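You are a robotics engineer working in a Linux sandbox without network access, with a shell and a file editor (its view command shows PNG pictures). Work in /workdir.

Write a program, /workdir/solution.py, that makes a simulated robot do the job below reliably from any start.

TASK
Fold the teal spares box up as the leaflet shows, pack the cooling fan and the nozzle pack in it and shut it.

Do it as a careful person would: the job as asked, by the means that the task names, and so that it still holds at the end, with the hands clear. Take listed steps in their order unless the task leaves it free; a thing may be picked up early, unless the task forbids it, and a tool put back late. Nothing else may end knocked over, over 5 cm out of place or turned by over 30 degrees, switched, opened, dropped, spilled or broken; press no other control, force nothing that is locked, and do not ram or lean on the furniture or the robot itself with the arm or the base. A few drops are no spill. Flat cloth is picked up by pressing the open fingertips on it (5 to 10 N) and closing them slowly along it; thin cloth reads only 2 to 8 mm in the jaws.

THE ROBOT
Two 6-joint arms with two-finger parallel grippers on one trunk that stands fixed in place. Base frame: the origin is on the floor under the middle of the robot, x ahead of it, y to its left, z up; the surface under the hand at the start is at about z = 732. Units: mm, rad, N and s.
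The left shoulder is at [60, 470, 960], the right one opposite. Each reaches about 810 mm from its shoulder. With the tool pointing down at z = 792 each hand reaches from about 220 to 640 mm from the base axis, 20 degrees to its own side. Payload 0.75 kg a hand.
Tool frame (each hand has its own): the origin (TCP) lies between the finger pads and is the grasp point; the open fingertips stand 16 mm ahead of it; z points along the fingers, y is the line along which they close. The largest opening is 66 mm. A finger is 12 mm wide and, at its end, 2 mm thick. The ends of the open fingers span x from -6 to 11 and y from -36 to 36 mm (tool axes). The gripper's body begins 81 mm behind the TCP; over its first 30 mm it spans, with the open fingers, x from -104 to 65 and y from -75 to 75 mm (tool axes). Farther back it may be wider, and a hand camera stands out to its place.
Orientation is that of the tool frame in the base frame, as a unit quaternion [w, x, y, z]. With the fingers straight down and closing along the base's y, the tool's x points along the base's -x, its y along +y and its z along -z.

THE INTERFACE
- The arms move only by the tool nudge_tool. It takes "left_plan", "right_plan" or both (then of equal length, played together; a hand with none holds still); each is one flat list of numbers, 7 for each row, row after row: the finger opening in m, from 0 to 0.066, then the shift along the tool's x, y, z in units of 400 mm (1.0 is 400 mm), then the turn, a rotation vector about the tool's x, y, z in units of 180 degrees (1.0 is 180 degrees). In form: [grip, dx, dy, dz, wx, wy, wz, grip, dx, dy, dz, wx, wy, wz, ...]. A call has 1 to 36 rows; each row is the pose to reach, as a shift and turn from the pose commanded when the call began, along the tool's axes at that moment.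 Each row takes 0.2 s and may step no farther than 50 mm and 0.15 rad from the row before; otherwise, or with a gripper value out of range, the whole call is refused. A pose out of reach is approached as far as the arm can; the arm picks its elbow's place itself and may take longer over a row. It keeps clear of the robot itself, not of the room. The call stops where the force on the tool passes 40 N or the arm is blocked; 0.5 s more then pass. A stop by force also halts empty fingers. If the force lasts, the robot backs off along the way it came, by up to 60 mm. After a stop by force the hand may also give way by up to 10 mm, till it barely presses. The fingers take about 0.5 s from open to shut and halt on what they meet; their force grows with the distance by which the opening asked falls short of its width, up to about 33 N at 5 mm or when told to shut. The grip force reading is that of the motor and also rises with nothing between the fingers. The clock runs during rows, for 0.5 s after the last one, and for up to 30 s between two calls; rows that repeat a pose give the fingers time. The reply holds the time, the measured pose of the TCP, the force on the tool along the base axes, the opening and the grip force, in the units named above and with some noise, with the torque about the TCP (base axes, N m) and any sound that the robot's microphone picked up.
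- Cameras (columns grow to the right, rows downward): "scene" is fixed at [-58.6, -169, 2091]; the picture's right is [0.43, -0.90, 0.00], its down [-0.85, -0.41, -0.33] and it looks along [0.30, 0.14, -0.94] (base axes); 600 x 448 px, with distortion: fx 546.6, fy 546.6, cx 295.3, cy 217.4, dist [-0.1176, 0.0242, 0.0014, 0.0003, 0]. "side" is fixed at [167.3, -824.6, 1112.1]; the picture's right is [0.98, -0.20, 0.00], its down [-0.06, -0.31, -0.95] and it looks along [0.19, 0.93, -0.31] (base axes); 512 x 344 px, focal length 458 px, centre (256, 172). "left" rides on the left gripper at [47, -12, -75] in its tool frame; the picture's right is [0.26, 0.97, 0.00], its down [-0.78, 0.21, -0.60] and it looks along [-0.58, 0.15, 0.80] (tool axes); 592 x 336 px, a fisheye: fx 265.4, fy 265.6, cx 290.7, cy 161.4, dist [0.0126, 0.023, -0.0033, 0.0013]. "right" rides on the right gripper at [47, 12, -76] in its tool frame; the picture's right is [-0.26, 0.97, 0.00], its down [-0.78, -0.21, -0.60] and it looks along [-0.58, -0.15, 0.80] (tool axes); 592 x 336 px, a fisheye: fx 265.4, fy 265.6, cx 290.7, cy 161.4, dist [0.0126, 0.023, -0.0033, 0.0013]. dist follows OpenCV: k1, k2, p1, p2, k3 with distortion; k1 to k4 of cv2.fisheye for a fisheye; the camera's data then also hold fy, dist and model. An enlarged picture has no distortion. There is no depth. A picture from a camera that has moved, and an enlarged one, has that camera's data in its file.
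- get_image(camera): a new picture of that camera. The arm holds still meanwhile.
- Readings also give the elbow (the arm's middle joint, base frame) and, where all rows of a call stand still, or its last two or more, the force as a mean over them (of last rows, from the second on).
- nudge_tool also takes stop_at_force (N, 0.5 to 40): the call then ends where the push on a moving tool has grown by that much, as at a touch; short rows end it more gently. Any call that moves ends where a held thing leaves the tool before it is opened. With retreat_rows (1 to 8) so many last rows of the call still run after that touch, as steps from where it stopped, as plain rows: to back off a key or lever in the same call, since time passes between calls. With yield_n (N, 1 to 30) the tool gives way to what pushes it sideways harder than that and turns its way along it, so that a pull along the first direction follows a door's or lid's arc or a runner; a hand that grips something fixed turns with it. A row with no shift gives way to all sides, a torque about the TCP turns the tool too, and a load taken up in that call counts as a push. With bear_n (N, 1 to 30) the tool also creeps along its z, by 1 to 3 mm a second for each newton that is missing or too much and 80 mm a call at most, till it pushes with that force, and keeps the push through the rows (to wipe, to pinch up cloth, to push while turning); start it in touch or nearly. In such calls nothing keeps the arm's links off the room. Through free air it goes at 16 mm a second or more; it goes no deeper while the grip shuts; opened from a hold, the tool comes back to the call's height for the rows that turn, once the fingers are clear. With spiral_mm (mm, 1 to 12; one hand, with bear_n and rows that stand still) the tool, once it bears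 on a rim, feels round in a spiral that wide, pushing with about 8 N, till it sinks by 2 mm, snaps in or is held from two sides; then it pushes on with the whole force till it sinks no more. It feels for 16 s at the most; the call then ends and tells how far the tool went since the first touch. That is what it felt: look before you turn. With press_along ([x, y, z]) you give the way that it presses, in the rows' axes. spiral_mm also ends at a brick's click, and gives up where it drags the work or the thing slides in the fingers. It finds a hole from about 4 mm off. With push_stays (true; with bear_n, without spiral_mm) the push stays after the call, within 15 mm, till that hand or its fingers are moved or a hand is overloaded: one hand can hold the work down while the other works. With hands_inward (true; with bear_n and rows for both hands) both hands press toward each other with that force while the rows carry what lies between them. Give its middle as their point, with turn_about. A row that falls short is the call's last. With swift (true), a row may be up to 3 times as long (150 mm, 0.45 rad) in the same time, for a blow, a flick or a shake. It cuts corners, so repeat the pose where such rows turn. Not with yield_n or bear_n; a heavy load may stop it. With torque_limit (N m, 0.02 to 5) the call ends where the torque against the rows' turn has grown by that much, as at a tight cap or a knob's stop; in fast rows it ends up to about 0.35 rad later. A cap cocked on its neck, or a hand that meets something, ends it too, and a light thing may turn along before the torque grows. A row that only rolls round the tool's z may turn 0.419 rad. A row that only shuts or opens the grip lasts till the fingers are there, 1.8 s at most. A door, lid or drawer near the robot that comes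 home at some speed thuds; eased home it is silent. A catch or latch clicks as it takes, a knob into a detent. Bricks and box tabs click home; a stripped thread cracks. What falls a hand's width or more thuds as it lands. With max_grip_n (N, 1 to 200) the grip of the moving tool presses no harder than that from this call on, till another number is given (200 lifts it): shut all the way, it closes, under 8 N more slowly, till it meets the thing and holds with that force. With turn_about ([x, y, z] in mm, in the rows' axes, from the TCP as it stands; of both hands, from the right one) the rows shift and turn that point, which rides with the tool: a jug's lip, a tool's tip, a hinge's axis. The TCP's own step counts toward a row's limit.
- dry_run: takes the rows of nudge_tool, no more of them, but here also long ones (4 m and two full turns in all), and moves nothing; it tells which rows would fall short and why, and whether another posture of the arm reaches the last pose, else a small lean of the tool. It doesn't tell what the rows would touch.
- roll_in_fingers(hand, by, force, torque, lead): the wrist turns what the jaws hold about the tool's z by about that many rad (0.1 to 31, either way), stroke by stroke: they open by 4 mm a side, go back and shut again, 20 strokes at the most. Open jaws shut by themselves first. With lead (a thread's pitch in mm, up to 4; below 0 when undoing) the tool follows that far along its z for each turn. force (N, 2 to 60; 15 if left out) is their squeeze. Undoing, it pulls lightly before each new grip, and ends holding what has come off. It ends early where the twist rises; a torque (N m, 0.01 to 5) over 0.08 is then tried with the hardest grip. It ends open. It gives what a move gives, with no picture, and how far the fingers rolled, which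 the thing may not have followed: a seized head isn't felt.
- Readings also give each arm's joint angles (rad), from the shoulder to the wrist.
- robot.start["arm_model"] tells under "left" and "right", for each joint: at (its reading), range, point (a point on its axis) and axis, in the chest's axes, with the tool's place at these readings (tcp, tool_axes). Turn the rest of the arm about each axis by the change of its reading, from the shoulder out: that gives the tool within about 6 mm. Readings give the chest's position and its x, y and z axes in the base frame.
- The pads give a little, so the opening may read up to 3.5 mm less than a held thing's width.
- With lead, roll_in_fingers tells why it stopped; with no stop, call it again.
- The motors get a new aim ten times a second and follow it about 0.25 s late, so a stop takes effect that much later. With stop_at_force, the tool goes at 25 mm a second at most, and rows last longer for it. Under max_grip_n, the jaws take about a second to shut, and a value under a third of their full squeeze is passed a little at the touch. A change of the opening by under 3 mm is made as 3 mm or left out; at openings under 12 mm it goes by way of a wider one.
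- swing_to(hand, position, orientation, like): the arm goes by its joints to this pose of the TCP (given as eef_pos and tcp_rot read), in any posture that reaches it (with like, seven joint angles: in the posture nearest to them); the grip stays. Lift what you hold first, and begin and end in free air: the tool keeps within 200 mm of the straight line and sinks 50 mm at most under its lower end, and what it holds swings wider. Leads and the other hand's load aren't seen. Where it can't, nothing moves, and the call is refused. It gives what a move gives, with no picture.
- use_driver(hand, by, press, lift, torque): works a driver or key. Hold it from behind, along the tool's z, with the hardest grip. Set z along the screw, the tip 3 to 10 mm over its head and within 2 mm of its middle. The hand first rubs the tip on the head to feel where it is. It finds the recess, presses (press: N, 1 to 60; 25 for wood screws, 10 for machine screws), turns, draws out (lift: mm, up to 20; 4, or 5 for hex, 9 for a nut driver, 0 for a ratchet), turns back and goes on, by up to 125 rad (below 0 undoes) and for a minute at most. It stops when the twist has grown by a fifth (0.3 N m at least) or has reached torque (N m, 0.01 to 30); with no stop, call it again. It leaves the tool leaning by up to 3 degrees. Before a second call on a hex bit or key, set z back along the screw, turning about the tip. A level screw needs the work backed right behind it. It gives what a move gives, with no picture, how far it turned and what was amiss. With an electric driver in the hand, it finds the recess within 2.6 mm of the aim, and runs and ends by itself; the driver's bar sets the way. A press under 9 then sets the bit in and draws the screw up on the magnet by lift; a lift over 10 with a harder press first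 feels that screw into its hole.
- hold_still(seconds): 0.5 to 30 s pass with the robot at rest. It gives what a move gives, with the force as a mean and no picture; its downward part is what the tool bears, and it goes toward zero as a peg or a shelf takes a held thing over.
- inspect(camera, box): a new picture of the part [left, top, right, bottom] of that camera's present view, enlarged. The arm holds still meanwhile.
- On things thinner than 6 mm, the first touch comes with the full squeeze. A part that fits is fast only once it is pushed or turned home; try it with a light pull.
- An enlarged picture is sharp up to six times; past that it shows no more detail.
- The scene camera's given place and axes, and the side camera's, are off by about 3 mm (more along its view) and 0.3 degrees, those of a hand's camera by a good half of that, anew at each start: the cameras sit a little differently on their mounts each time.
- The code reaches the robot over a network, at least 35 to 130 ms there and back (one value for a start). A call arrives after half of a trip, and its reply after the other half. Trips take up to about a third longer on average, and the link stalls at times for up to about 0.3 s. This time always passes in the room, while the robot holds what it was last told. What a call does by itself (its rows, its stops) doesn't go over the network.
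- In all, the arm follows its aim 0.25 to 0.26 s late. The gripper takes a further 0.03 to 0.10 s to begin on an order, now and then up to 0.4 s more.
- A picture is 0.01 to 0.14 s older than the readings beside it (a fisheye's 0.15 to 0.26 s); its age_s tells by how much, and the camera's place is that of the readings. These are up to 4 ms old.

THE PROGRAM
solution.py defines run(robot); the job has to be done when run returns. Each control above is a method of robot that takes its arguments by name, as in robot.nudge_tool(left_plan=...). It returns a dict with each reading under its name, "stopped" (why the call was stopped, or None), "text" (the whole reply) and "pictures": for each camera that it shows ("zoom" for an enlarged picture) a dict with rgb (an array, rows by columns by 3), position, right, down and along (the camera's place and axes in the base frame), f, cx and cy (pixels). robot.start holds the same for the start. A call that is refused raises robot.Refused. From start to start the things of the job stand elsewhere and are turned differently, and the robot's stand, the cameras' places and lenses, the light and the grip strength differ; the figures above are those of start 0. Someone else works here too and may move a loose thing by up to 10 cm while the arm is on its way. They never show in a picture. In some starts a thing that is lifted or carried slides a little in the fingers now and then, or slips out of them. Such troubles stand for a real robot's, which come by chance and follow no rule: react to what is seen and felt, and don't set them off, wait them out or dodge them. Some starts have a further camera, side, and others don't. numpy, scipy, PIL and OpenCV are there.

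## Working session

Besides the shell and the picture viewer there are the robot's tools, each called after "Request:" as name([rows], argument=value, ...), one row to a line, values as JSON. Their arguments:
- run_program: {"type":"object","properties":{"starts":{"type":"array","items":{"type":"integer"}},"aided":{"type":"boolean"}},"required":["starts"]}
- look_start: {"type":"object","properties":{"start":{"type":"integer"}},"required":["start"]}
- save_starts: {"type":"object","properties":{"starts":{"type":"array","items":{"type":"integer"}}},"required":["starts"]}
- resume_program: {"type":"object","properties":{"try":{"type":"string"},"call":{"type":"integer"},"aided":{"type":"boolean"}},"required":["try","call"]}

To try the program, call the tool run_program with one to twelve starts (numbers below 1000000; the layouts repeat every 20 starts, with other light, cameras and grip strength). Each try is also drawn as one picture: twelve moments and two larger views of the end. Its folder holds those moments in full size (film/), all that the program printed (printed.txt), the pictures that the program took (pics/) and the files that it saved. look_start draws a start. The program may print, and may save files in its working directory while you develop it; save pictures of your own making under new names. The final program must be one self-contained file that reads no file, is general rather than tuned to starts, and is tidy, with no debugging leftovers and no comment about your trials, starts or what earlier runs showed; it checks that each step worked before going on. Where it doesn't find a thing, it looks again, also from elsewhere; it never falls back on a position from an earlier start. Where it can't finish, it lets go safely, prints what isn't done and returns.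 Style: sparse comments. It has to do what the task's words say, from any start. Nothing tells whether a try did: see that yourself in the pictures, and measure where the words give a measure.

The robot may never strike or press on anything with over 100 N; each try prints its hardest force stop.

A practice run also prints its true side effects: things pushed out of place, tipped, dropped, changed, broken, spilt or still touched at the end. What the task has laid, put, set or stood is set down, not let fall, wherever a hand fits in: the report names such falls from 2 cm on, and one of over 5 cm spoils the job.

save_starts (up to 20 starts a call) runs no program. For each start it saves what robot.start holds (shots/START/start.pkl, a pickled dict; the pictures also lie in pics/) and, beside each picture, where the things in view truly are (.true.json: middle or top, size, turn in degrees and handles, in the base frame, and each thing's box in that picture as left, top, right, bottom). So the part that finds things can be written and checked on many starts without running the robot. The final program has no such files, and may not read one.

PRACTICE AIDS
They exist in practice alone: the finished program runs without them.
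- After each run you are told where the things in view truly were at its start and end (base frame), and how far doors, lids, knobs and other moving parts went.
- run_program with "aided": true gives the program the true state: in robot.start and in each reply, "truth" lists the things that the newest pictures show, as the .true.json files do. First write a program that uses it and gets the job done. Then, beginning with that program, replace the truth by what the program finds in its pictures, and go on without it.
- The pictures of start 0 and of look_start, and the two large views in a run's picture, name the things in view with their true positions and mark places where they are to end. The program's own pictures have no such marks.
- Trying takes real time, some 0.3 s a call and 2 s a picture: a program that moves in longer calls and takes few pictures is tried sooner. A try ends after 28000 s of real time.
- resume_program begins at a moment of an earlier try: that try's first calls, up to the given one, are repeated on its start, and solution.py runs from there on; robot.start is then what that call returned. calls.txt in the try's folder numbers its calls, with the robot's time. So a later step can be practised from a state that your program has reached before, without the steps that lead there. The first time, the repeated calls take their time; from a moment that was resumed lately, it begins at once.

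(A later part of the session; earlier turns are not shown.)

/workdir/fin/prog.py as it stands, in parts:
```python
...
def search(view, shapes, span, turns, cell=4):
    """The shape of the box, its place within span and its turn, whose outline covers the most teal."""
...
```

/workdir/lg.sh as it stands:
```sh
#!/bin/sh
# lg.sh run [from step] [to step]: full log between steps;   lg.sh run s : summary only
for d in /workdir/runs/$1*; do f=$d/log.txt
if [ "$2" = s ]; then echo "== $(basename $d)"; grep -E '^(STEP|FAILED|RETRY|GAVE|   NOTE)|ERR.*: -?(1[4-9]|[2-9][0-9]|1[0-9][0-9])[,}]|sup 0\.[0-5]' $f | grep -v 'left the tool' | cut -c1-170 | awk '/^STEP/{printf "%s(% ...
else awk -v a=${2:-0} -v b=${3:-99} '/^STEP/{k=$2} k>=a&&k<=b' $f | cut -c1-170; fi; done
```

```bash
cd /workdir && ./lg.sh 064 s; ./lg.sh 064_start201 3 3 | head -40; ./lg.sh 064_start204 15 15; ./lg.sh 064_start206 1 1
```

```text
== 064_start200
0(36) 1(53) 2(56) 3(108) 4(128) 5(153) 6(168) 7(183) 8(198) 9(220) 
   NOTE 248 lock_front:1179/press_tabs_home:1135 ['heard: click, click']
10(256) 11(273) 12(289) 13(310) 14(331) 15(346) 16(362) 17(378) 18(383) 19(404) 20(end) 
== 064_start201
0(36) 1(39) 2(56) 3(98) 
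   NOTE 115 carry_out:1505/fold_side:1034 ['stopped in row 4 (left hand): the force on the tool passed its limit at 46 N (the readings are from after the stop); the comma
FAILED stopped in row 4 (left hand): the force on the tool passed its limit at 46 N (the readings are from after the stop); the commanded pose is now the measured one
RETRY 3 1
   NOTE 127 carry_out:1505/fold_side:1034 ['stopped in row 4 (left hand): the force on the tool passed its limit at 40 N (the readings are from after the stop); the comma
FAILED stopped in row 4 (left hand): the force on the tool passed its limit at 40 N (the readings are from after the stop); the commanded pose is now the measured one
RETRY 3 2
4(162) 5(187) 6(202) 7(217) 8(232) 
LOOK 254 carry_out:1508/take_stock:832 [410.   19.8 165.5] sup 0.75 moved 8.1 cpu 1.3 {'fw': 52} ERR [6.2 1.6 0.1] {'wt': 14}
9(254) 
LOOK 256 hold_far_side:1083/confirm:909 [410.   19.7 165.4] sup 0.76 moved 0.2 cpu 0.4 {} ERR [6.2 1.7 0.1] {'wt': 14}
LOOK 260 carry_out:1505/lock_front:1155 [403.1  -8.9 172.3] sup 0.67 moved 2.9 cpu 0.4 {} ERR [5.8 2.6 0.3] {'wt': 14, 'ffe': 3}
   NOTE 278 lock_front:1179/press_tabs_home:1135 ['heard: click, click']
10(286) 11(303) 12(319) 13(341) 14(362) 15(377) 16(393) 17(409) 18(414) 19(435) 
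LOOK 439 press:919/confirm:909 [409.    8.5 187.3] sup 0.51 moved 3.4 cpu 0.5 {} ERR [ 6.7 -0.5  1.3] {'wt': 4, 'iw': -3, 'flap': -3, 'fw': 4}
LOOK 443 level_lid:1353/press:921 [407.    9.5 186.3] sup 0.58 moved 4.1 cpu 0.8 {} ERR [4.8 0.3 0.3] {'iw': -3, 'lid': -4, 'fw': 4}
20(end) 
== 064_start202
0(36) 1(53) 2(56) 3(88) 4(108) 5(133) 6(148) 7(163) 8(178) 9(200) 
   NOTE 224 lock_front:1179/press_tabs_home:1135 ['heard: click, click']
10(232) 11(249) 12(265) 13(286) 14(307) 15(322) 16(338) 17(354) 18(359) 19(380) 20(end) 
== 064_start203
0(36) 1(39) 2(42) 3(96) 4(116) 5(141) 6(156) 7(171) 8(186) 9(208) 
   NOTE 247 lock_front:1179/press_tabs_home:1135 ['heard: click, click']
10(255) 11(272) 12(288) 13(310) 14(331) 15(346) 16(362) 17(378) 18(383) 19(404) 20(end) 
== 064_start204
0(36) 1(39) 2(56) 3(98) 4(118) 5(143) 6(158) 7(173) 8(188) 
LOOK 210 carry_out:1508/take_stock:832 [409.5  22.4 165.7] sup 0.91 moved 6.2 cpu 1.3 {'fw': 43} ERR [ 0.2 -0.8 -0.3] {'fw': -8, 'wt': 15}
9(210) 
LOOK 212 hold_far_side:1083/confirm:909 [409.6  22.2 165.6] sup 0.88 moved 0.4 cpu 0.3 {} ERR [ 0.4 -1.1 -0.4] {'fw': -8, 'wt': 15}
LOOK 216 carry_out:1505/lock_front:1155 [402.6  -8.5 171.6] sup 0.71 moved 5.0 cpu 0.3 {} ERR [ 0.1 -0.9 -0.5] {'fw': -8, 'wt': 15}
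   NOTE 232 lock_front:1179/press_tabs_home:1135 ['heard: click, click']
10(240) 11(257) 12(273) 13(294) 14(315) 15(330) 
FAILED the cooling fan is not in the grip
RETRY 15 1
16(355) 17(371) 18(376) 19(397) 20(end) 
== 064_start205
0(36) 1(39) 2(42) 3(94) 4(114) 5(139) 6(154) 7(169) 8(184) 9(206) 
   NOTE 235 lock_front:1179/press_tabs_home:1135 ['heard: click, click']
10(243) 11(260) 12(276) 13(297) 14(318) 15(333) 16(349) 17(365) 18(370) 19(391) 20(end) 
== 064_start206
0(36) 1(39) 
FAILED the nozzle pack is not in the grip
RETRY 1 1
2(66) 3(108) 4(128) 5(153) 6(169) 7(184) 8(199) 9(221) 
   NOTE 242 lock_front:1179/press_tabs_home:1135 ['heard: click, click']
10(250) 11(267) 12(283) 13(304) 14(325) 15(340) 16(356) 17(372) 18(377) 19(398) 20(end) 
== 064_start207
0(36) 1(39) 2(56) 3(98) 4(118) 5(143) 6(158) 7(173) 8(188) 9(210) 
   NOTE 237 lock_front:1179/press_tabs_home:1135 ['heard: click, click']
10(245) 11(262) 12(278) 13(299) 14(320) 15(335) 16(351) 17(367) 18(372) 19(393) 
LOOK 397 press:919/confirm:909 [403.5   5.4 183.4] sup 0.59 moved 5.5 cpu 0.9 {} ERR [2.2 0.  0.2] {'bw': 6, 'lid': -5, 'fbe': -8}
20(end) 
== 064_start208
0(36) 1(39) 2(56) 3(98) 4(128) 5(153) 6(168) 7(183) 8(198) 
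LOOK 230 carry_out:1508/take_stock:832 [413.3  23.5 168.3] sup 0.90 moved 6.0 cpu 1.2 {'fw': 2} ERR [2.3 3.6 0. ] {'wt': 46}
RETRY 8 1
LOOK 232 hold_far_side:1083/confirm:909 [413.4  23.6 168.2] sup 0.78 moved 0.2 cpu 0.3 {} ERR [2.4 3.7 0.1] {'fw': -7, 'wt': 46}
9(252) 
   NOTE 274 lock_front:1179/press_tabs_home:1135 ['heard: click, click']
10(282) 11(299) 12(315) 13(337) 14(359) 15(374) 16(390) 17(406) 18(411) 19(432) 20(end) 
== 064_start209
0(36) 1(39) 2(56) 3(98) 4(118) 5(143) 6(158) 7(173) 8(188) 9(210) 
   NOTE 234 lock_front:1179/press_tabs_home:1135 ['heard: click, click']
10(242) 11(259) 12(275) 
RETRY 12 1
13(312) 14(333) 15(348) 16(364) 17(380) 18(385) 19(406) 20(end) 
STEP 3 fold up the near side call 98 real 244
   99 press:918 [398.2  17.3 160.4]   B* e[2,1,-2] f[3,4,1] w60
LOOK 100 press:919/confirm:909 [404.8  19.2 160.6] sup 0.84 moved 0.1 cpu 0.1 {} ERR [6.6 1.9 0.2] {}
   101 press:920 [398.2  17.4 160.4]   B* e[0,3,1] f[-2,-8,16] w60
LOOK 102 fold_side:1007/press:921 [404.8  19.3 160.6] sup 0.83 moved 0.1 cpu 0.2 {} ERR [6.6 2.  0.1] {}
   103 fold_side:1031 [398.   17.3 160.4]   F* e[0,0,-1] f[4,-1,1] w66 B e[1,3,0] f[-3,-8,17] w60
   104 fold_side:1033 [397.9  17.3 160.4]   F* e[0,-1,-3] f[2,-1,5] w66 B e[1,4,0] f[-1,-8,17] w60
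   105 fold_side:1034 [396.6  16.6 160.7]   F* e[7,-1,-3] f[31,-14,19] w66 B* e[2,4,0] f[-5,-4,16] w60
   106 fold_side:1037 [397.7  16.  160.5]   F* e[-17,-5,-2] f[4,-1,1] w66 B e[1,5,0] f[-6,-4,16] w60
   107 fold_side:1039 [397.6  16.  160.5]   F* e[0,1,-1] f[-4,1,-3] w66 B* e[2,5,0] f[3,5,18] w60
LOOK 108 carry_out:1505/fold_side:1040 [404.3  17.8 160.6] sup 0.83 moved 1.8 cpu 0.2 {} ERR [6.7 1.8 0.1] {}
   109 fold_side:1033 [397.6  16.  160.5]   F* e[3,-2,-2] f[4,-4,6] w66 B e[1,5,-1] f[2,5,18] w60
   110 fold_side:1034 [397.2  16.  160.4]   F* e[6,-1,-2] f[32,-11,16] w66 B* e[1,5,0] f[-9,-7,18] w60
   111 fold_side:1037 [399.7  14.8 159.9]   F* e[-20,-7,-2] f[3,-1,1] w66 B e[2,5,0] f[-8,-6,17] w59
   112 fold_side:1039 [399.6  14.8 159.9]   F* e[0,0,-1] f[-4,2,-2] w66 B* e[1,5,-1] f[2,7,19] w60
LOOK 113 carry_out:1505/fold_side:1040 [406.3  16.6 160. ] sup 0.83 moved 4.5 cpu 0.2 {} ERR [6.7 1.8 0.1] {}
   114 fold_side:1033 [399.6  14.9 159.9]   F* e[3,-1,-2] f[6,-4,8] w66 B e[1,5,0] f[2,5,20] w60
   NOTE 115 carry_out:1505/fold_side:1034 ['stopped in row 4 (left hand): the force on the tool passed its limit at 46 N (the readings are from after the stop); the comma
   115 fold_side:1034 [399.3  15.  159.7]   F* e[0,0,0] f[3,-5,7] w66 B* e[0,0,0] f[0,2,7] w60
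FAILED stopped in row 4 (left hand): the force on the tool passed its limit at 46 N (the readings are from after the stop); the commanded pose is now the measured one
   116 clear:769 [399.4  15.2 159.8]   F* e[1,-2,-3] f[0,0,-3] w66 B e[0,0,0] f[0,0,2] w60
   118 clear:769 [398.5  13.5 159.9]   B* e[1,1,-5] f[0,1,-3] w60
LOOK 120 carry_out:1508/take_stock:832 [405.1  15.3 160. ] sup 0.84 moved 1.9 cpu 1.0 {'ns': 0} ERR [6.6 1.8 0.1] {}
RETRY 3 1
   121 press:918 [398.5  13.5 159.9]   B* e[-2,1,2] f[3,5,1] w60
LOOK 122 press:919/confirm:909 [405.1  15.2 160. ] sup 0.82 moved 0.1 cpu 0.2 {} ERR [6.6 1.8 0.1] {}
   123 press:920 [398.5  13.7 159.8]   B* e[0,3,0] f[-5,-9,16] w60
LOOK 124 fold_side:1007/press:921 [405.1  15.4 160. ] sup 0.83 moved 0.2 cpu 0.1 {} ERR [6.6 1.7 0.1] {}
   125 fold_side:1031 [398.   13.3 159.8]   F* e[1,-1,-2] f[2,0,2] w66 B e[0,3,0] f[-4,-9,17] w60
   126 fold_side:1033 [397.9  13.  159.8]   F* e[1,-3,-2] f[6,-3,5] w66 B e[0,3,0] f[-4,-8,16] w60
   NOTE 127 carry_out:1505/fold_side:1034 ['stopped in row 4 (left hand): the force on the tool passed its limit at 40 N (the readings are from after the stop); the comma
   127 fold_side:1034 [397.   13.  159.8]   F* e[0,0,0] f[2,0,1] w66 B* e[0,0,0] f[-1,1,4] w60
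FAILED stopped in row 4 (left hand): the force on the tool passed its limit at 40 N (the readings are from after the stop); the commanded pose is now the measured one
   128 clear:769 [397.   13.2 159.8]   F* e[0,-1,-3] f[0,0,-3] w66 B e[0,0,0] f[1,0,2] w60
   130 clear:769 [396.4  11.8 159.9]   B* e[-1,3,-4] f[0,1,-3] w60
LOOK 132 carry_out:1508/take_stock:832 [403.   13.7 160. ] sup 0.84 moved 2.7 cpu 1.1 {'ns': 0} ERR [6.6 1.9 0.1] {}
RETRY 3 2
   133 drag:937 [396.5  11.8 159.9]   F* e[1,0,-3] f[4,-1,1] w20 B* e[2,1,-1] f[2,3,1] w20
LOOK 134 bring:978/drag:938 [403.2  14.2 160. ] sup 0.89 moved 0.6 cpu 0.1 {} ERR [6.7 2.4 0.1] {}
   135 drag:940 [396.4  11.8 159.9]   F* e[2,-1,0] f[-2,2,10] w20 B* e[1,2,0] f[0,-2,12] w20
STEP 15 pack the cooling fan call 330 real 936
CARRY cooling fan [380.  452.5 732. ] 9.0 ([377.0, 451.0, 742.0], 96.0) to [425.3  14.2 735. ]
   333 approach:776 [404.3   5.7 184.4]   F* e[3,-2,-2] f[-1,0,3] w66
   335 carry:1406 [404.3   5.7 184.4]   F* e[2,-1,-2] f[0,0,5] w66
   336 carry:1407 [404.3   5.7 184.4]   F* e[-1,0,2] f[-2,0,-3] w0
FAILED the cooling fan is not in the grip
   337 clear:769 [404.3   5.7 184.4]   F* e[1,0,1] f[0,0,-3] w0
LOOK 339 carry_out:1508/take_stock:832 [403.9   4.6 184.1] sup 0.93 moved 0.1 cpu 0.3 {} ERR [-0.4 -1.1 -0.3] {'wt': 3, 'bw': 3, 'lid': -4}
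RETRY 15 1
CARRY cooling fan [326.  377.5 732. ] 0.0 ([323.0, 375.0, 742.0], 98.0) to [425.3  14.2 735. ]
   342 approach:776 [404.3   5.7 184.4]   F* e[2,-1,-2] f[-1,0,2] w66
   344 carry:1406 [404.4   5.7 184.3]   F* e[3,-1,-2] f[-1,0,2] w66
   345 carry:1407 [404.4   5.7 184.3]   F* e[0,0,3] f[-1,0,-4] w40
   346 carry:1411 [404.4   5.7 184.3]   F* e[2,0,0] f[0,-1,-3] w40
   347 carry:1413 [404.3   5.6 184.3]   F* e[2,-1,-1] f[0,0,1] w39
   348 carry:1415 [404.3   5.6 184.3]   F* e[2,0,-2] f[0,1,6] w39
   349 carry:1421 [404.3   5.6 184.3]   F* e[-2,0,2] f[1,-1,-2] w49
   350 carry:1422 [404.3   5.6 184.3]   F* e[0,1,0] f[1,-1,-2] w49
   351 clear:769 [404.3   5.6 184.3]   F* e[0,0,-4] f[5,-8,-2] w49
LOOK 353 is_packed:1471/take_stock:832 [403.9   4.6 184.1] sup 0.93 moved 0.0 cpu 0.2 {} ERR [-0.4 -1.  -0.2] {'wt': 3, 'bw': 3, 'lid': -4}
LOOK 355 carry_out:1508/take_stock:832 [403.9   4.7 184.1] sup 0.93 moved 0.0 cpu 0.3 {} ERR [-0.4 -1.  -0.2] {'wt': 3, 'bw': 3, 'lid': -4}
STEP 1 make room for the blank beside the nozzle pack call 39 real 98
CARRY nozzle pack [ 477.5 -149.   732. ] 93.0 ([479.0, -149.0, 741.0], -84.0) to [ 570. -300.  732.]
   43 approach:776 [406.8 111.3 146.1]   B* e[0,1,-1] f[0,0,2] w66
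   45 carry:1406 [406.8 111.2 146.1]   B* e[1,1,-1] f[-1,-2,2] w66
   46 carry:1407 [406.8 111.2 146.1]   B* e[0,1,0] f[-2,-7,-2] w0
FAILED the nozzle pack is not in the grip
   47 clear:769 [406.8 111.2 146.1]   B* e[0,1,0] f[1,1,-3] w0
LOOK 49 carry_out:1508/take_stock:832 [408.3 112.  145.6] sup 0.83 moved 0.0 cpu 0.2 {} ERR [ 1.6  0.6 -0.5] {}
RETRY 1 1
CARRY nozzle pack [ 548.  -129.5  732. ] 96.0 ([550.0, -128.0, 741.0], -83.0) to [ 602.5 -277.5  732. ]
   53 approach:776 [406.8 111.3 146.1]   B* e[-1,0,-1] f[-1,0,1] w66
   55 carry:1406 [406.8 111.3 146.1]   B* e[-1,1,-1] f[3,8,1] w66
   56 carry:1407 [406.8 111.3 146.1]   B* e[1,1,-1] f[-4,-8,0] w37
   57 carry:1411 [406.8 111.3 146.1]   B* e[0,1,-2] f[0,1,-2] w37
   58 carry:1413 [406.7 111.1 146. ]   B* e[1,1,-1] f[3,5,0] w37
   59 carry:1415 [406.7 111.1 146.1]   B* e[0,1,-1] f[-1,-3,10] w37
   60 carry:1421 [406.7 111.1 146.1]   B* e[-1,-1,1] f[0,2,-2] w47
   61 carry:1422 [406.7 111.1 146. ]   B* e[1,1,-1] f[1,0,-3] w47
   62 clear:769 [406.7 111.1 146. ]   B* e[0,1,-1] f[1,1,-2] w47
LOOK 66 carry_out:1508/take_stock:832 [408.3 112.  145.6] sup 0.83 moved 0.0 cpu 0.2 {} ERR [ 1.7  0.6 -0.5] {}
```

```bash
cd /workdir && ./lg.sh 064_start208 8 8; grep CAL runs/064_start20[18]/log.txt
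```

```text
STEP 8 raise the front wall call 198 real 508
   199 drag:937 [416.1  26.5 166.5]   F* e[-1,1,1] f[5,-4,1] w20 B* e[-1,5,-3] f[2,2,3] w19
LOOK 200 bring:978/drag:938 [418.8  30.3 166.5] sup 0.92 moved 0.2 cpu 0.2 {} ERR [2.7 3.7 0. ] {}
   201 drag:940 [416.7  27.1 166.4]   F* e[2,-1,0] f[-2,1,10] w20 B* e[2,3,0] f[-2,-3,8] w19
   202 drag:942 [411.3  18.3 169.2]   F* e[3,1,1] f[-5,0,1] w20 B* e[-1,5,0] f[-1,-4,1] w20
   203 drag:944 [411.5  18.7 169.2]   F* e[-2,0,3] f[1,1,-1] w20 B* e[1,0,2] f[0,0,-3] w19
   204 clear:769 [411.6  18.7 169.2]   F* e[-1,-1,-1] f[0,-1,-3] w20 B e[1,-1,4] f[-1,-1,-2] w19
   206 clear:769 [411.6  18.7 169.2]   B* e[2,2,4] f[0,0,-2] w19
LOOK 208 raise_front:1091/bring:980 [414.2  22.4 169.1] sup 0.91 moved 16.7 cpu 0.3 {} ERR [ 2.6  3.7 -0. ] {}
   209 hold_far_side:1082 [411.6  18.7 169.2]   B* e[1,0,-2] f[5,5,0] w40
LOOK 210 hold_far_side:1083/confirm:909 [414.3  22.3 169.1] sup 0.88 moved 0.2 cpu 0.3 {} ERR [ 2.7  3.6 -0.1] {}
   211 hold_far_side:1084 [411.6  18.7 169.2]   B* e[-1,1,-1] f[4,4,2] w40
   212 take_card:924 [412.6  18.6 169.1]  fs=92 B* e[-2,1,0] f[-3,-3,0] w2
   213 raise_front:1109 [413.1  18.5 169. ]   F* e[2,0,-1] f[5,1,2] w23 B e[-2,1,0] f[-1,-2,-1] w2
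   214 raise_front:1110 [410.   14.5 168.8] 3  F* e[1,0,-1] f[5,0,2] w23 B* e[0,1,-2] f[-5,-5,-3] w2
   215 raise_front:1112 [413.7   8.1 169.4] 2  F* e[-2,-9,-3] f[5,-6,2] w23 B e[-5,6,-3] f[-4,1,-2] w2
   216 raise_front:1113 [411.2  18.3 168.4]   F e[0,0,-1] f[5,-1,2] w23 B* e[0,2,2] f[-2,-5,14] w2
   217 raise_front:1114 [411.   18.1 168.4]   F* e[1,4,0] f[5,-2,1] w23 B e[0,3,2] f[-2,-3,14] w2
   218 raise_front:1116 [411.   18.5 168.5]   F* e[4,9,2] f[5,-3,3] w23 B* e[0,2,2] f[-2,4,12] w2
   219 raise_front:1116 [410.9  18.5 168.5]   F* e[9,13,0] f[5,-2,3] w23 B* e[0,3,1] f[-1,4,14] w2
   220 raise_front:1116 [410.9  18.6 168.6]   F* e[12,7,-7] f[4,-3,1] w23 B* e[1,2,1] f[3,9,13] w2
   221 raise_front:1116 [410.9  18.7 168.7]   F* e[14,-1,-14] f[5,-3,2] w23 B* e[1,2,1] f[3,7,14] w2
   222 raise_front:1116 [411.   18.8 168.6]   F* e[12,-5,-15] f[6,-4,5] w23 B* e[1,2,1] f[2,7,13] w2
   223 raise_front:1116 [411.   18.8 168.6]   F* e[11,-6,-14] f[8,-5,11] w22 B* e[1,2,1] f[2,5,13] w2
   225 raise_front:1118 [412.3  20.4 168.9] 1  F* e[1,-1,-1] f[-6,2,-2] w25 B* e[0,-1,4] f[0,0,-2] w2
   226 clear:769 [412.8  20.7 169. ] 1  F* e[1,-1,-3] f[1,0,-3] w42 B e[-2,-1,5] f[0,0,-2] w2
   228 clear:769 [411.   19.9 168.2]  fs=83 B* e[0,2,-3] f[1,1,-2] w18
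LOOK 230 carry_out:1508/take_stock:832 [413.3  23.5 168.3] sup 0.90 moved 6.0 cpu 1.2 {'fw': 2} ERR [2.3 3.6 0. ] {'wt': 46}
RETRY 8 1
   231 hold_far_side:1082 [411.   19.9 168.2]   B* e[-3,0,-1] f[4,7,0] w40
LOOK 232 hold_far_side:1083/confirm:909 [413.4  23.6 168.2] sup 0.78 moved 0.2 cpu 0.3 {} ERR [2.4 3.7 0.1] {'fw': -7, 'wt': 46}
   233 hold_far_side:1084 [411.   19.9 168.2]   B* e[-1,-1,1] f[2,2,1] w40
   234 take_card:924 [410.6  18.8 168. ]  fs=92 B* e[-1,1,0] f[-4,-6,0] w2
   235 raise_front:1109 [410.7  18.8 168. ]   F* e[1,0,-1] f[4,0,2] w24 B e[0,2,0] f[-3,-4,0] w2
   236 raise_front:1110 [409.1  15.2 168.4] 12 bw=10 lid=2 F* e[2,-1,0] f[4,-1,2] w24 B* e[0,1,1] f[-3,-4,-1] w2
   237 raise_front:1112 [409.2  15.1 168.4] 12  F* e[2,0,-3] f[5,-1,2] w24 B e[0,0,2] f[-3,-5,-2] w2
   238 raise_front:1113 [410.2  16.6 167.6]  fw=12 wt=7 iw=7 bw=0 lid=0 F e[1,0,-3] f[5,-2,2] w23 B* e[0,5,0] f[-4,-6,15] w2
   239 raise_front:1114 [410.7  16.  167.4]  fw=82 iw=4 F* e[1,3,-1] f[6,-3,0] w24 B e[-1,5,-1] f[-2,-4,16] w2
   240 raise_front:1116 [410.7  16.1 167.4]  fw=90 F* e[2,8,4] f[4,-3,2] w23 B* e[-1,5,-1] f[3,8,13] w2
   241 raise_front:1116 [410.7  16.1 167.4]  wt=16 iw=10 ffe=105 F* e[2,7,2] f[1,-6,7] w24 B* e[-1,5,-1] f[1,9,12] w2
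   242 raise_front:1116 [410.7  16.1 167.5]  wt=33 nfe=97 ffe=108 F* e[3,5,1] f[3,-5,8] w24 B* e[-2,5,0] f[3,9,14] w2
   243 raise_front:1116 [410.7  16.1 167.5]  wt=52 iw=7 F* e[3,4,2] f[-1,-3,16] w23 B* e[-2,5,0] f[1,7,12] w2
   244 raise_front:1116 [410.7  16.1 167.6]  wt=61 nfe=99 ffe=104 F* e[3,3,4] f[3,-1,21] w24 B* e[-2,5,0] f[0,8,13] w2
   245 raise_front:1116 [410.7  16.1 167.6]  wt=65 ffe=100 F* e[3,2,7] f[3,0,23] w24 B* e[-2,5,-1] f[0,8,13] w2
   247 raise_front:1118 [413.5  18.6 168.3] 1 fw=51 wt=40 iw=2 nfe=94 ffe=96 F* e[0,-2,-1] f[-6,2,-2] w24 B* e[-3,0,3] f[1,1,-3] w2
   248 clear:769 [413.8  18.9 168.3] 1  F* e[1,-2,-2] f[1,0,-2] w24 B e[-3,0,4] f[0,1,-1] w2
   250 clear:769 [410.8  18.4 167.9]  fs=83 B* e[-2,2,-2] f[0,0,-3] w18
LOOK 252 carry_out:1508/take_stock:832 [413.4  22.  167.8] sup 0.93 moved 2.7 cpu 1.5 {'fw': 47} ERR [ 2.6  3.5 -0. ] {'fw': -3, 'wt': 7}
runs/064_start201/log.txt:CAL left [ 1.5 -0.   0.1 -4.1 -1.8 -2.2] [-0.6  0.1  3.4  0.3 -0.2  0. ]
runs/064_start201/log.txt:CAL right [ 0.8  0.5 -0.8 -2.  -1.3  0.5] [-1.6  0.1  1.8  0.1 -0.2  0. ]
runs/064_start208/log.txt:CAL left [-1.3 -0.5  1.   1.4 -0.6 -0.1] [0.6 0.7 0.6 0.  0.1 0. ]
runs/064_start208/log.txt:CAL right [ 0.3  0.1 -0.4  0.4 -1.2 -1.1] [-0.2  1.1 -3.2  0.1 -0.1 -0. ]
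```

```bash
cd /workdir && for d in runs/05[3-9]* runs/06[04]*; do f=$d/log.txt; [ -f $f ] && grep -q '^CAL' $f && echo "$(basename $d) $(grep -B1 -m1 '^CAL' $f | head -1 | sed 's/.*ERR//') $(grep '^CAL' $f | sed 's/CAL [a-z]* //' | tr '\n' ' ')"; done | tr -s ' '; ls runs/064_start201 | head -50 | tr '\n' ' '; wc -l fin/t[1-4].py; cat fin/t3.py | head -50
```

```text
053_start0 [2.4 2. 0.3] {} [ 1.2 0.3 -0.6 -2.4 -0.8 -0.1] [-0.5 3.6 0.8 0. -0.1 0. ] [-1. -0.4 0.3 1.7 0.8 -2.9] [ 2.1 1.5 -0.4 -0.1 -0.3 -0. ] 
053_start10 [-0.4 -0.6 0. ] {} [-0.1 -0.1 -0.2 0.4 0.5 -0.3] [0.5 1.5 2.2 0. 0.1 0. ] [ 0.6 0.5 -0.6 -2.4 0.8 0.6] [-5.9 0.1 3.9 -0.1 -0.1 -0. ] 
053_start14 [2. 4. 0.1] {} [ 0.7 0.5 -0.5 -3.6 0.9 0.4] [ 1.6 -0.9 0.3 -0. 0. -0. ] [-0.5 -0.1 -0.4 2.7 -0.2 1.5] [ 0.1 0.3 0.1 0. -0.2 0. ] 
053_start2 [ 1.5 -3.6 -0.6] {} [ 1.1 -0.3 0.4 -1. -1.8 -1.8] [ 1.6 0.4 -2.8 -0.1 -0.1 0. ] [-0.2 -0.1 -0. -1.1 1.8 -0.9] [-0.8 1.8 1.4 -0.1 -0.1 -0. ] 
054_start16 [-2.2 3.6 0.9] {} [-0.1 -0.4 0.7 0.9 -0.6 1.9] [ 0.3 1.6 -1.3 0.2 -0. -0. ] [-0.8 -0.4 0.5 0.7 2.1 -2.8] [-2. 0.3 -0.3 -0.1 -0.2 -0. ] 
054_start17 [-1.1 0.2 -0. ] {} [-0.2 -0. -0.1 0.2 0.8 -0.7] [-2. 0.8 1.7 -0. -0. 0. ] [ 0.4 -0.1 0.2 -1.3 -0.1 -0.9] [-1.9 0.4 2. 0. 0. 0. ] 
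054_start19 [ 2. -4.6 -1.2] {} [ 1.9 0.1 0.2 -2.8 -2.6 -2.3] [-2.3 0.2 2.1 -0.1 -0. 0. ] [-1.2 0.3 -0.6 0.6 3.6 0.6] [-1.2 0.6 -0.1 0.2 0. 0. ] 
054_start5 [ 1.5 1.2 -0.3] {} [-0.9 -0.6 0.6 2.3 -0.5 0.6] [ 0.4 -1.4 0. 0. -0.4 -0. ] [ 0.5 -0.6 0.9 -1.1 -1.5 -2.5] [ 1.1 1.4 -2.1 0.1 -0.2 -0. ] 
059_start101 [3.9 1.4 0.3] {} [ 1.5 -0.3 0.6 -4.1 -2.2 -1.9] [ 1.7 1.3 -1.6 -0.1 -0.1 0. ] [ 1. 0.4 -0.7 -2.1 -1.3 -0. ] [-0.9 1.6 0.5 0.1 -0.1 0. ] 
059_start131 [ 2. -4.6 -1.1] {} [ 1.3 -0. 0.1 -1.8 -1.4 -0.4] [-1.4 1.6 2.7 -0.1 -0.1 0. ] [-1.2 0. -0.3 1.1 2.8 -0.4] [-1.7 1.1 1.3 -0. -0.1 0. ] 
059_start4 [ 0.9 -0.5 -0.4] {} [-0.6 -0.9 1.2 2.8 -1.5 0.2] [ 1.5 1.1 -2.9 -0. -0.3 0. ] [-0.9 -0. -0.3 1.7 1.7 1.4] [-1.5 0.2 1.4 -0.1 -0.2 0. ] 
059_start7 [4.6 5.7 0.2] {} [-1.4 -0.6 0.7 1.5 0.2 -3.4] [ 0.9 -0.4 0.3 0.2 -0.3 0. ] [-3.2 -1.6 1.5 10.5 -2.5 -2.4] [ 2.4 -0.6 -1. -0. -0.1 -0. ] 
060_start106 [ 2.4 0.5 -0.6] {} [ 0.6 -0.2 0.5 -1.9 -1.2 1. ] [ 0.6 1. 3. 0.2 -0. -0. ] [-1. 0.3 -0.6 0.9 1.7 -1.1] [ 0.6 -1.2 -0.3 0.2 0.1 -0. ] 
060_start108 [ 3.7 3.4 -0.1] {} [-1.3 -0.3 0.8 1.3 -0.6 -0.4] [-1.4 -0.1 -1. 0.1 -0. 0. ] [ 0.2 0.2 -0.5 0.4 -1.2 -1. ] [-0.5 0.3 0.1 0.1 0.1 -0. ] 
060_start109 [ 1.4 -1.9 -0.6] {} [-0.8 -1.3 1.8 3.9 -2.9 1.6] [ 0.8 -0.5 1.2 0.1 -0.1 -0. ] [-1.1 -0.3 0.1 2. 0.8 1.2] [ 2.1 2.1 1.2 -0.2 0.1 0. ] 
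060_start112 [-0.9 2.4 0. ] {} [-0.1 0.5 -0.6 -1.4 2.1 -2.6] [ 1.5 -1.4 -0.7 0.2 -0.1 0. ] [-0.7 -0.4 0.7 2.6 -0.9 -0.6] [-0.4 0.4 -2. 0.1 -0.2 -0. ] 
060_start113 [-3.9 1.9 -0.1] {} [ 0.3 -0.2 0.5 -1.1 0.6 2.1] [ 0. 1. -0.6 -0.2 -0. -0. ] [ 1.4 0.3 -0.9 -2.8 1.4 -1.3] [-2.3 1.3 0.1 -0. 0. 0. ] 
060_start115 [-4.3 -0.5 -0. ] {} [-0.5 -0.4 0.5 0.7 1.5 2.6] [-0.3 2.2 0.6 0. -0.1 -0. ] [-0.6 -0.5 0.5 2. 1.5 -1.2] [-0. -0.5 0.6 -0.3 -0.2 -0. ] 
060_start118 [ 0.1 3.7 -0.4] {} [-0.5 0.2 -0.4 0.9 0.6 -2.8] [-1.4 0.7 1.8 -0.1 0. 0. ] [ 0.9 -0.1 0.2 -3.3 -0. 3.3] [-0.8 -0.1 0.5 -0. 0. 0. ] 
060_start119 [ 2.5 -5.4 -1.3] {} [ 1.8 0.2 0.1 -2.9 -2.6 -2.2] [ 2. 0.2 0.2 -0.1 -0. 0. ] [-1.2 0.5 -0.8 0.6 3.6 0.6] [-1.2 1.7 1.2 0.1 0. 0. ] 
064_start200 [-1.5 0.2 0.1] {} [ 1.4 -0.4 0.5 -2.3 -1.3 -0. ] [-0.9 -0.3 0. -0. 0.1 0. ] [-0.7 -0.3 0.3 1.7 0.7 -2.7] [-2.5 0.4 4.3 -0.1 -0.2 -0. ] 
064_start201 [6. 1.2 0. ] {} [ 1.5 -0. 0.1 -4.1 -1.8 -2.2] [-0.6 0.1 3.4 0.3 -0.2 0. ] [ 0.8 0.5 -0.8 -2. -1.3 0.5] [-1.6 0.1 1.8 0.1 -0.2 0. ] 
064_start202 [ 0.4 -2.6 -0.7] {} [ 1.2 -0.5 0.6 -1. -1.8 -1.7] [-3.2 0.7 0.9 -0.1 -0.2 0. ] [-0.1 -0. -0.2 -1.1 1.9 -0.8] [-1.3 0. 0.7 0.1 -0.1 -0. ] 
064_start203 [-8.5 3.4 -0.1] {} [ 0.9 -0.6 0.8 -2.4 1.7 -4.3] [-3.4 -0.3 1.9 0. -0.1 0. ] [ 0.3 -0.5 0. 1.4 1.5 2.7] [-2.6 0.4 1.4 0.1 -0.1 0. ] 
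064_start204 [ 1.1 -1.3 -0.4] {} [-0.6 -0.6 0.8 2.9 -1.4 0.3] [-2.2 -1. 0.1 -0.1 -0.4 0. ] [-1. -0. -0.3 1.5 1.8 1.2] [-0.4 -1.3 1.7 -0.2 -0.2 0. ] 
064_start205 [-0.4 -0. -0.3] {} [-0.9 -0.9 1.1 2.8 -0.6 0.5] [ 1.3 -1.2 -0.7 0.4 -0.1 -0. ] [ 0.7 -0.6 1. -1.1 -1.5 -2.5] [-0.6 0. 3.4 0. -0.2 -0. ] 
064_start206 [ 1.6 0.6 -0.5] {} [ 0.7 -0.3 0.8 -1.8 -1.3 1.1] [ 0.4 -0.2 0.5 0.2 -0.3 -0. ] [-0.9 0.3 -0.5 0.9 1.7 -1.2] [ 1.7 -0.8 -3.1 0. -0. -0. ] 
064_start207 [3.1 4.8 0. ] {} [-1.2 -0.5 0.7 1.5 0.2 -3.2] [-3.1 3.4 3.1 0.1 -0.3 0. ] [-3.1 -1.9 1.9 10.4 -2.7 -2.1] [ 0.7 -0.2 -2. -0. -0.3 -0. ] 
064_start208 [ 2.6 3.6 -0. ] {} [-1.3 -0.5 1. 1.4 -0.6 -0.1] [0.6 0.7 0.6 0. 0.1 0. ] [ 0.3 0.1 -0.4 0.4 -1.2 -1.1] [-0.2 1.1 -3.2 0.1 -0.1 -0. ] 
064_start209 [ 1.8 1.3 -0.4] {} [-1.1 -1.8 2.7 3.9 -3.4 1.5] [-0.7 0.8 2.2 0. -0.3 -0. ] [-0.8 0.2 -0.6 2. 0.9 1.6] [-3. -1.9 1.3 0.1 0. 0. ] 
calls.txt film film.png h006.pkl h008.pkl h010.pkl h012.pkl h014.pkl h016.pkl h021.pkl h023.pkl h025.pkl h027.pkl h029.pkl h031.pkl h044.pkl h381.pkl h397.pkl log.txt pics printed.txt s003.pkl s004.pkl s019.pkl s034.pkl s035.pkl s036.pkl s037.pkl s038.pkl s039.pkl s040.pkl s041.pkl s042.pkl s054.pkl s055.pkl s056.pkl s058.pkl s066.pkl s067.pkl s068.pkl s070.pkl s078.pkl s080.pkl s082.pkl s088.pkl s098.pkl s100.pkl s102.pkl s108.pkl s113.pkl   23 fin/t1.py
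  15 fin/t2.py
  13 fin/t3.py
  20 fin/t4.py
  71 total
import sys,pickle,glob,time; sys.path[:0]=['/workdir/fin','/workdir/src']
import numpy as np, prog as P
np.set_printoptions(precision=1,suppress=True,linewidth=200)
for run in sys.argv[1:]:
    for f in sorted(glob.glob(f'/workdir/runs/{run}/s[0-9]*.pkl')):
        d=pickle.load(open(f,'rb'))
        if not d['unknown'] or d['tb'] is None: continue
        j=P.Bench.__new__(P.Bench); j.loose=d['loose']; v=P.View(d['picture'],d['correction'],d['solids']); t=time.time()
        E={'side':82,'ear':95,'wing':92,'flap':57}; ex={n:E[n.split()[-1]] for n in d['unknown'] if n.split()[-1] in E}
        if 'flap' in ex: ex.update({'back wall':32,'lid':0})
        sup,b=j.refine(v,d['box'].bent(ex),d['unknown']); tb=d['tb']
        e={n:(round(b[n]),round(tb[n])) for n in d['unknown']}
        if any(abs(a-c)>4 for a,c in e.values()) or sup<0.6: print(f.split('/')[-2:],f'{sup:.2f} {time.time()-t:.1f}s',e)
```

```bash
cd /workdir && python3 - <<'E'
import glob,re
for d in sorted(glob.glob('runs/059*')+glob.glob('runs/060*')+glob.glob('runs/064*')):
    L=[l for l in open(d+'/log.txt') if re.match(r'   \d+ fold_side',l)]
    out=[]
    for i,l in enumerate(L):
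        if l.count('*')==2 and i+2<len(L) and L[i+2].count('*')==2:
            w=re.search(r'([FB])\* (e\S+) (f\S+) w66',L[i+1]); 
            a=re.search(w[1]+r'\* (e\S+) (f\S+)',l); z=re.search(w[1]+r'\* (e\S+) (f\S+)',L[i-1]); s=re.search(r'[nf]s=\d+',L[i+1])
            out.append(f"{w[1]} {z[1]} {a[1]}{a[2]} {w[2]} {s[0] if s else '-'}")
    print(d[5:],' | '.join(out))
E
```

```text
059_start101 B e[-1,3,0] e[1,4,0]f[-17,-5,-3] e[-1,6,-3] fs=27 | F e[1,-3,-3] e[2,-2,-3]f[25,-10,13] e[1,1,-7] ns=24
059_start131 B e[-1,3,0] e[0,3,0]f[-16,-8,-1] e[-3,8,-7] fs=24 | F e[1,-2,0] e[-1,0,0]f[24,-7,16] e[2,0,-9] ns=22
059_start4 B e[1,2,1] e[0,4,1]f[-18,-7,-4] e[-1,6,-3] fs=29 | F e[0,-1,0] e[0,1,1]f[23,-8,15] e[3,1,-8] ns=22
059_start7 B e[0,2,2] e[-2,2,2]f[-14,-3,-3] e[-2,6,-2] fs=28 | F e[2,-1,0] e[0,0,0]f[22,-6,14] e[4,0,-9] ns=22
060_start106 B e[1,3,-1] e[1,5,0]f[-17,-6,-2] e[-1,7,-4] fs=28 | F e[2,-1,0] e[0,-1,0]f[21,-7,12] e[2,-1,-8] ns=23
060_start108 B e[1,3,-1] e[1,6,1]f[-14,-5,-3] e[-1,8,-5] fs=27 | F e[2,-2,-1] e[-1,-3,-1]f[21,-6,10] e[2,-3,-8] ns=24
060_start109 B e[1,3,1] e[-1,3,2]f[-17,-5,-4] e[-2,4,0] fs=30 | F e[1,-3,-5] e[-2,-2,-2]f[21,-6,9] e[2,0,-7] ns=26
060_start112 B e[2,3,-1] e[1,4,0]f[-16,-6,-3] e[-1,6,-5] fs=27 | F e[1,-2,0] e[-1,-1,0]f[22,-8,16] e[1,-2,-7] ns=23
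060_start113 B e[0,2,1] e[1,3,1]f[-18,-7,-2] e[-2,6,-3] fs=27 | F e[1,-4,-4] e[-2,-3,-3]f[19,-5,10] e[1,-1,-7] ns=26
060_start115 B e[0,2,1] e[0,4,1]f[-16,-6,-1] e[-1,8,-4] fs=26 | F e[3,-1,-1] e[-1,-3,-1]f[15,-4,6] e[2,-2,-9] ns=21
060_start118 B e[2,2,0] e[0,4,-1]f[-17,-8,-3] e[0,4,-3] fs=29 | F e[1,-1,0] e[-1,0,0]f[23,-7,13] e[2,0,-8] ns=23
060_start119 B e[0,3,-1] e[1,4,0]f[-15,-5,-2] e[-1,7,-5] fs=28 | F e[1,-2,-1] e[-1,0,-1]f[22,-6,12] e[1,0,-7] ns=24
064_start200 B e[1,1,2] e[2,3,1]f[-16,-7,-2] e[0,6,-3] fs=27 | F e[1,-3,0] e[-2,-1,0]f[22,-6,14] e[0,-1,-6] ns=24
064_start201 B e[2,3,-1] e[2,6,-1]f[-16,-6,-2] e[0,7,-3] fs=29 | F e[0,-1,-3] e[7,-1,-3]f[31,-14,19] e[-17,-5,-2] - | F e[-17,-5,-2] e[0,1,-1]f[-4,1,-3] e[3,-2,-2] - | F e[3,-2,-2] e[6,-1,-2]f[32,-11,16] e[-20,-7,-2] - | F e[-20,-7,-2] e[0,0,-1]f[-4,2,-2] e[3,-1,-2] - | F e[2,-3,-4] e[7,0,-5]f[32,-10,16] e[-1,0,-6] ns=26
064_start202 B e[0,3,1] e[0,2,0]f[-14,-4,-2] e[-1,5,-3] fs=28 | F e[3,-3,-4] e[0,-4,-3]f[19,-4,8] e[3,-2,-9] ns=24
064_start203 B e[0,2,2] e[-1,3,2]f[-17,-5,-3] e[-3,7,-3] fs=27 | F e[1,-3,0] e[-3,-2,0]f[22,-8,14] e[1,-1,-7] ns=23
064_start204 B e[1,3,0] e[1,4,0]f[-18,-8,-2] e[-2,7,-5] fs=26 | F e[2,-1,0] e[-1,0,0]f[21,-5,13] e[2,1,-8] ns=22
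064_start205 B e[1,3,2] e[0,4,2]f[-14,-5,-2] e[-2,7,-4] fs=26 | F e[2,-4,-5] e[-1,-2,-3]f[18,-5,9] e[2,-1,-7] ns=26
064_start206 B e[0,3,-2] e[2,4,0]f[-17,-7,-3] e[0,5,-2] fs=30 | F e[1,-1,0] e[0,0,0]f[25,-9,16] e[2,0,-7] ns=23
064_start207 B e[2,1,2] e[-1,2,2]f[-15,-6,-3] e[-2,6,-3] fs=28 | F e[2,-2,0] e[-1,-1,0]f[23,-7,16] e[2,0,-7] ns=23
064_start208 B e[-1,3,0] e[0,4,0]f[-14,-6,-2] e[-2,7,-5] fs=26 | F e[2,-2,0] e[-2,-1,0]f[21,-6,14] e[1,-2,-8] ns=24
064_start209 B e[1,3,-1] e[1,4,1]f[-17,-8,-2] e[0,5,-3] fs=29 | F e[3,-4,-5] e[0,-3,-5]f[19,-6,8] e[2,0,-7] ns=28
```

```bash
cd /workdir/fin && cat t1.py; cat t2.py; cat t4.py | head -30
```

```text
from dryrun import *
import time,cv2
from PIL import Image
ims=[]
for k in range(20):
    j=DryJob(k); b0=j.b0
    view=P.View(j.scene,j.correction,[s for a in j.rig.arms for s in a.solids()])
    t=time.time(); box=P.search(view,P.Box(np.r_[450,50,np.zeros(15)],1),280,range(0,360,3)); t1=time.time()-t
    x,y,h=box.place
    if abs(P.wrap(h))<90: box=P.Box(np.r_[x,-y,P.wrap(-h)+180,box.state[3:]],-1)
    t=time.time(); b,slip,sup=P.fit(view,box,np.r_[box.state,np.zeros(6)],np.r_[50,50,20,np.zeros(14),P.CAMERA_SPREAD],(6,3,3)); t2=time.time()-t
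    places,top=P.table_top(view,b); j.table=P.ConvexHull(np.r_[places[top],b.edge_points()[:,:2]]).equations
    o=[]; t=time.time()
    pl,rgb=view.from_above((170,-620),(820,680),2.5); im=np.nan_to_num(rgb).astype(np.uint8); im[top]=im[top]*0.6+(0,0,100); im[~j.on_table(places)]//=2
    for th in P.Job(type('R',(),{'start':pickle.load(open(f'/workdir/shots/{k}/start.pkl','rb'))})).things:
        pl,rgb=view.from_above((170,-620),(820,680),2.5,10); sc,hd=P.stands_out(th.feature(rgb),th.size,2.5); sc[~j.on_table(pl)]=-1
        true=np.array(j.tr[th.name]['centre'][:2]); near=norm(pl-true)<25; b_=np.unravel_index(np.where(near,sc,-2).argmax(),sc.shape); f_=np.unravel_index(np.where(near,-2,sc).argmax(),sc.shape)
        per=90 if th.size[0]==40 else 180
        o+=[f'{sc[b_]:.2f}',pl[b_]-true,round((hd[b_]-j.tr[th.name]['yaw']+per/2)%per-per/2),f'false {sc[f_]:.2f}',pl[f_],'|']
        cv2.circle(im,(int(f_[1]),int(f_[0])),8,(255,0,0))
    print(k,box.place-b0.place,b.place-b0.place,f'{sup:.2f} t {t1:.1f} {t2:.1f} {time.time()-t:.1f}',*o)
    ims.append(cv2.resize(np.ascontiguousarray(im.transpose(1,0,2)[::-1,::-1]),None,fx=.6,fy=.6))
Image.fromarray(np.vstack([np.hstack(ims[i:i+5]) for i in range(0,20,5)])).save('/workdir/v/a.png')
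from chk import *
from dryrun import DryJob
import itertools
j=DryJob(12); F,B=j.rig.arms
A={'far side':88,'near side':88,'far front ear':90,'near front ear':90,'far back ear':95,'near back ear':95,'front wall':90,'wall top':75,'inner wall':105}
for pl0,(uf,pf,zf),(u,hd,pitch,roll) in itertools.product(((412,22,169),(412,-5,166)),((25,56,20),(30,52,26)),((-55,-90,50,0),(-65,-90,50,0),(-60,-90,56,0),(-60,-80,50,0),(-60,-90,62,0))):
    o=[]
    for d in ((0,0,0),(6,8,3),(-6,-8,-3)):
        box=P.Box(np.r_[np.add(pl0,d),np.zeros(14)],1).bent(A); bb=boxbody(box)
        f=box.frame.sub((uf,-71.6,1.5),P.Rz(90)).pose((-1.5,0,zf),P.aim(90,pf),9,point=(5,4.5,16))
        b=box.frame.pose((u,-64,58),P.aim(hd,pitch,roll),0)
        fb,b2=body('left',np.radians(F.solve(f)),9),body('right',np.radians(B.solve(b)),0)
        g=gap(fb,b2); o.append((F.ease([f]),B.ease([b,b.but(Z*20)]),g[0],gap({m:v for m,v in b2.items() if m[0]!='f'},bb)[0],gap(fb,{'s':bb['near side']})[0]))
    o=np.min(o,0)
    print(pl0,uf,pf,'|',u,hd,pitch,roll,o,g[1])
import sys,pickle,glob,time; sys.path[:0]=['/workdir/fin','/workdir/src']
import numpy as np, prog as P, cv2
from PIL import Image
np.set_printoptions(precision=1,suppress=True,linewidth=200)
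def draw(v,b,k=2):
    im=cv2.resize(v.picture['rgb'],None,fx=k,fy=k,interpolation=cv2.INTER_CUBIC)
    w,t,n,f=P.match_edges(v,b,3); px=v.project(b.edge_points(w))
    for p,ok in zip(px,f): cv2.circle(im,tuple(((p+0.5)*k).astype(int)),k,(255,255,0) if ok else (255,0,0),-1)
    return im
if __name__=='__main__':
  ims=[]
  for f in sys.argv[1:]:
    d=pickle.load(open(f'/workdir/runs/{f}.pkl','rb')); j=P.Bench.__new__(P.Bench); j.loose=d['loose']; v=P.View(d['picture'],d['correction'],d['solids'])
    sup,b=j.refine(v,d['box'],d['unknown']); tb=d['tb']; print(f,sup,'\n prior',d['box'].state,'\n est  ',b.state,'\n true ',tb.state)
    for n in d['unknown']:
        o=[]
        for a in range(0,112,8): fo=P.match_edges(v,b.bent({n:a}),3)[3]; o.append(f'{a}:{fo.sum()}/{len(fo)}')
        print(n,*o)
    ims.append(np.vstack([draw(v,b,1),draw(v,b.bent({n:tb[n] for n in P.NAMES[1:]}),1)]))
  Image.fromarray(np.hstack(ims)).save('/workdir/v/a.png')
```

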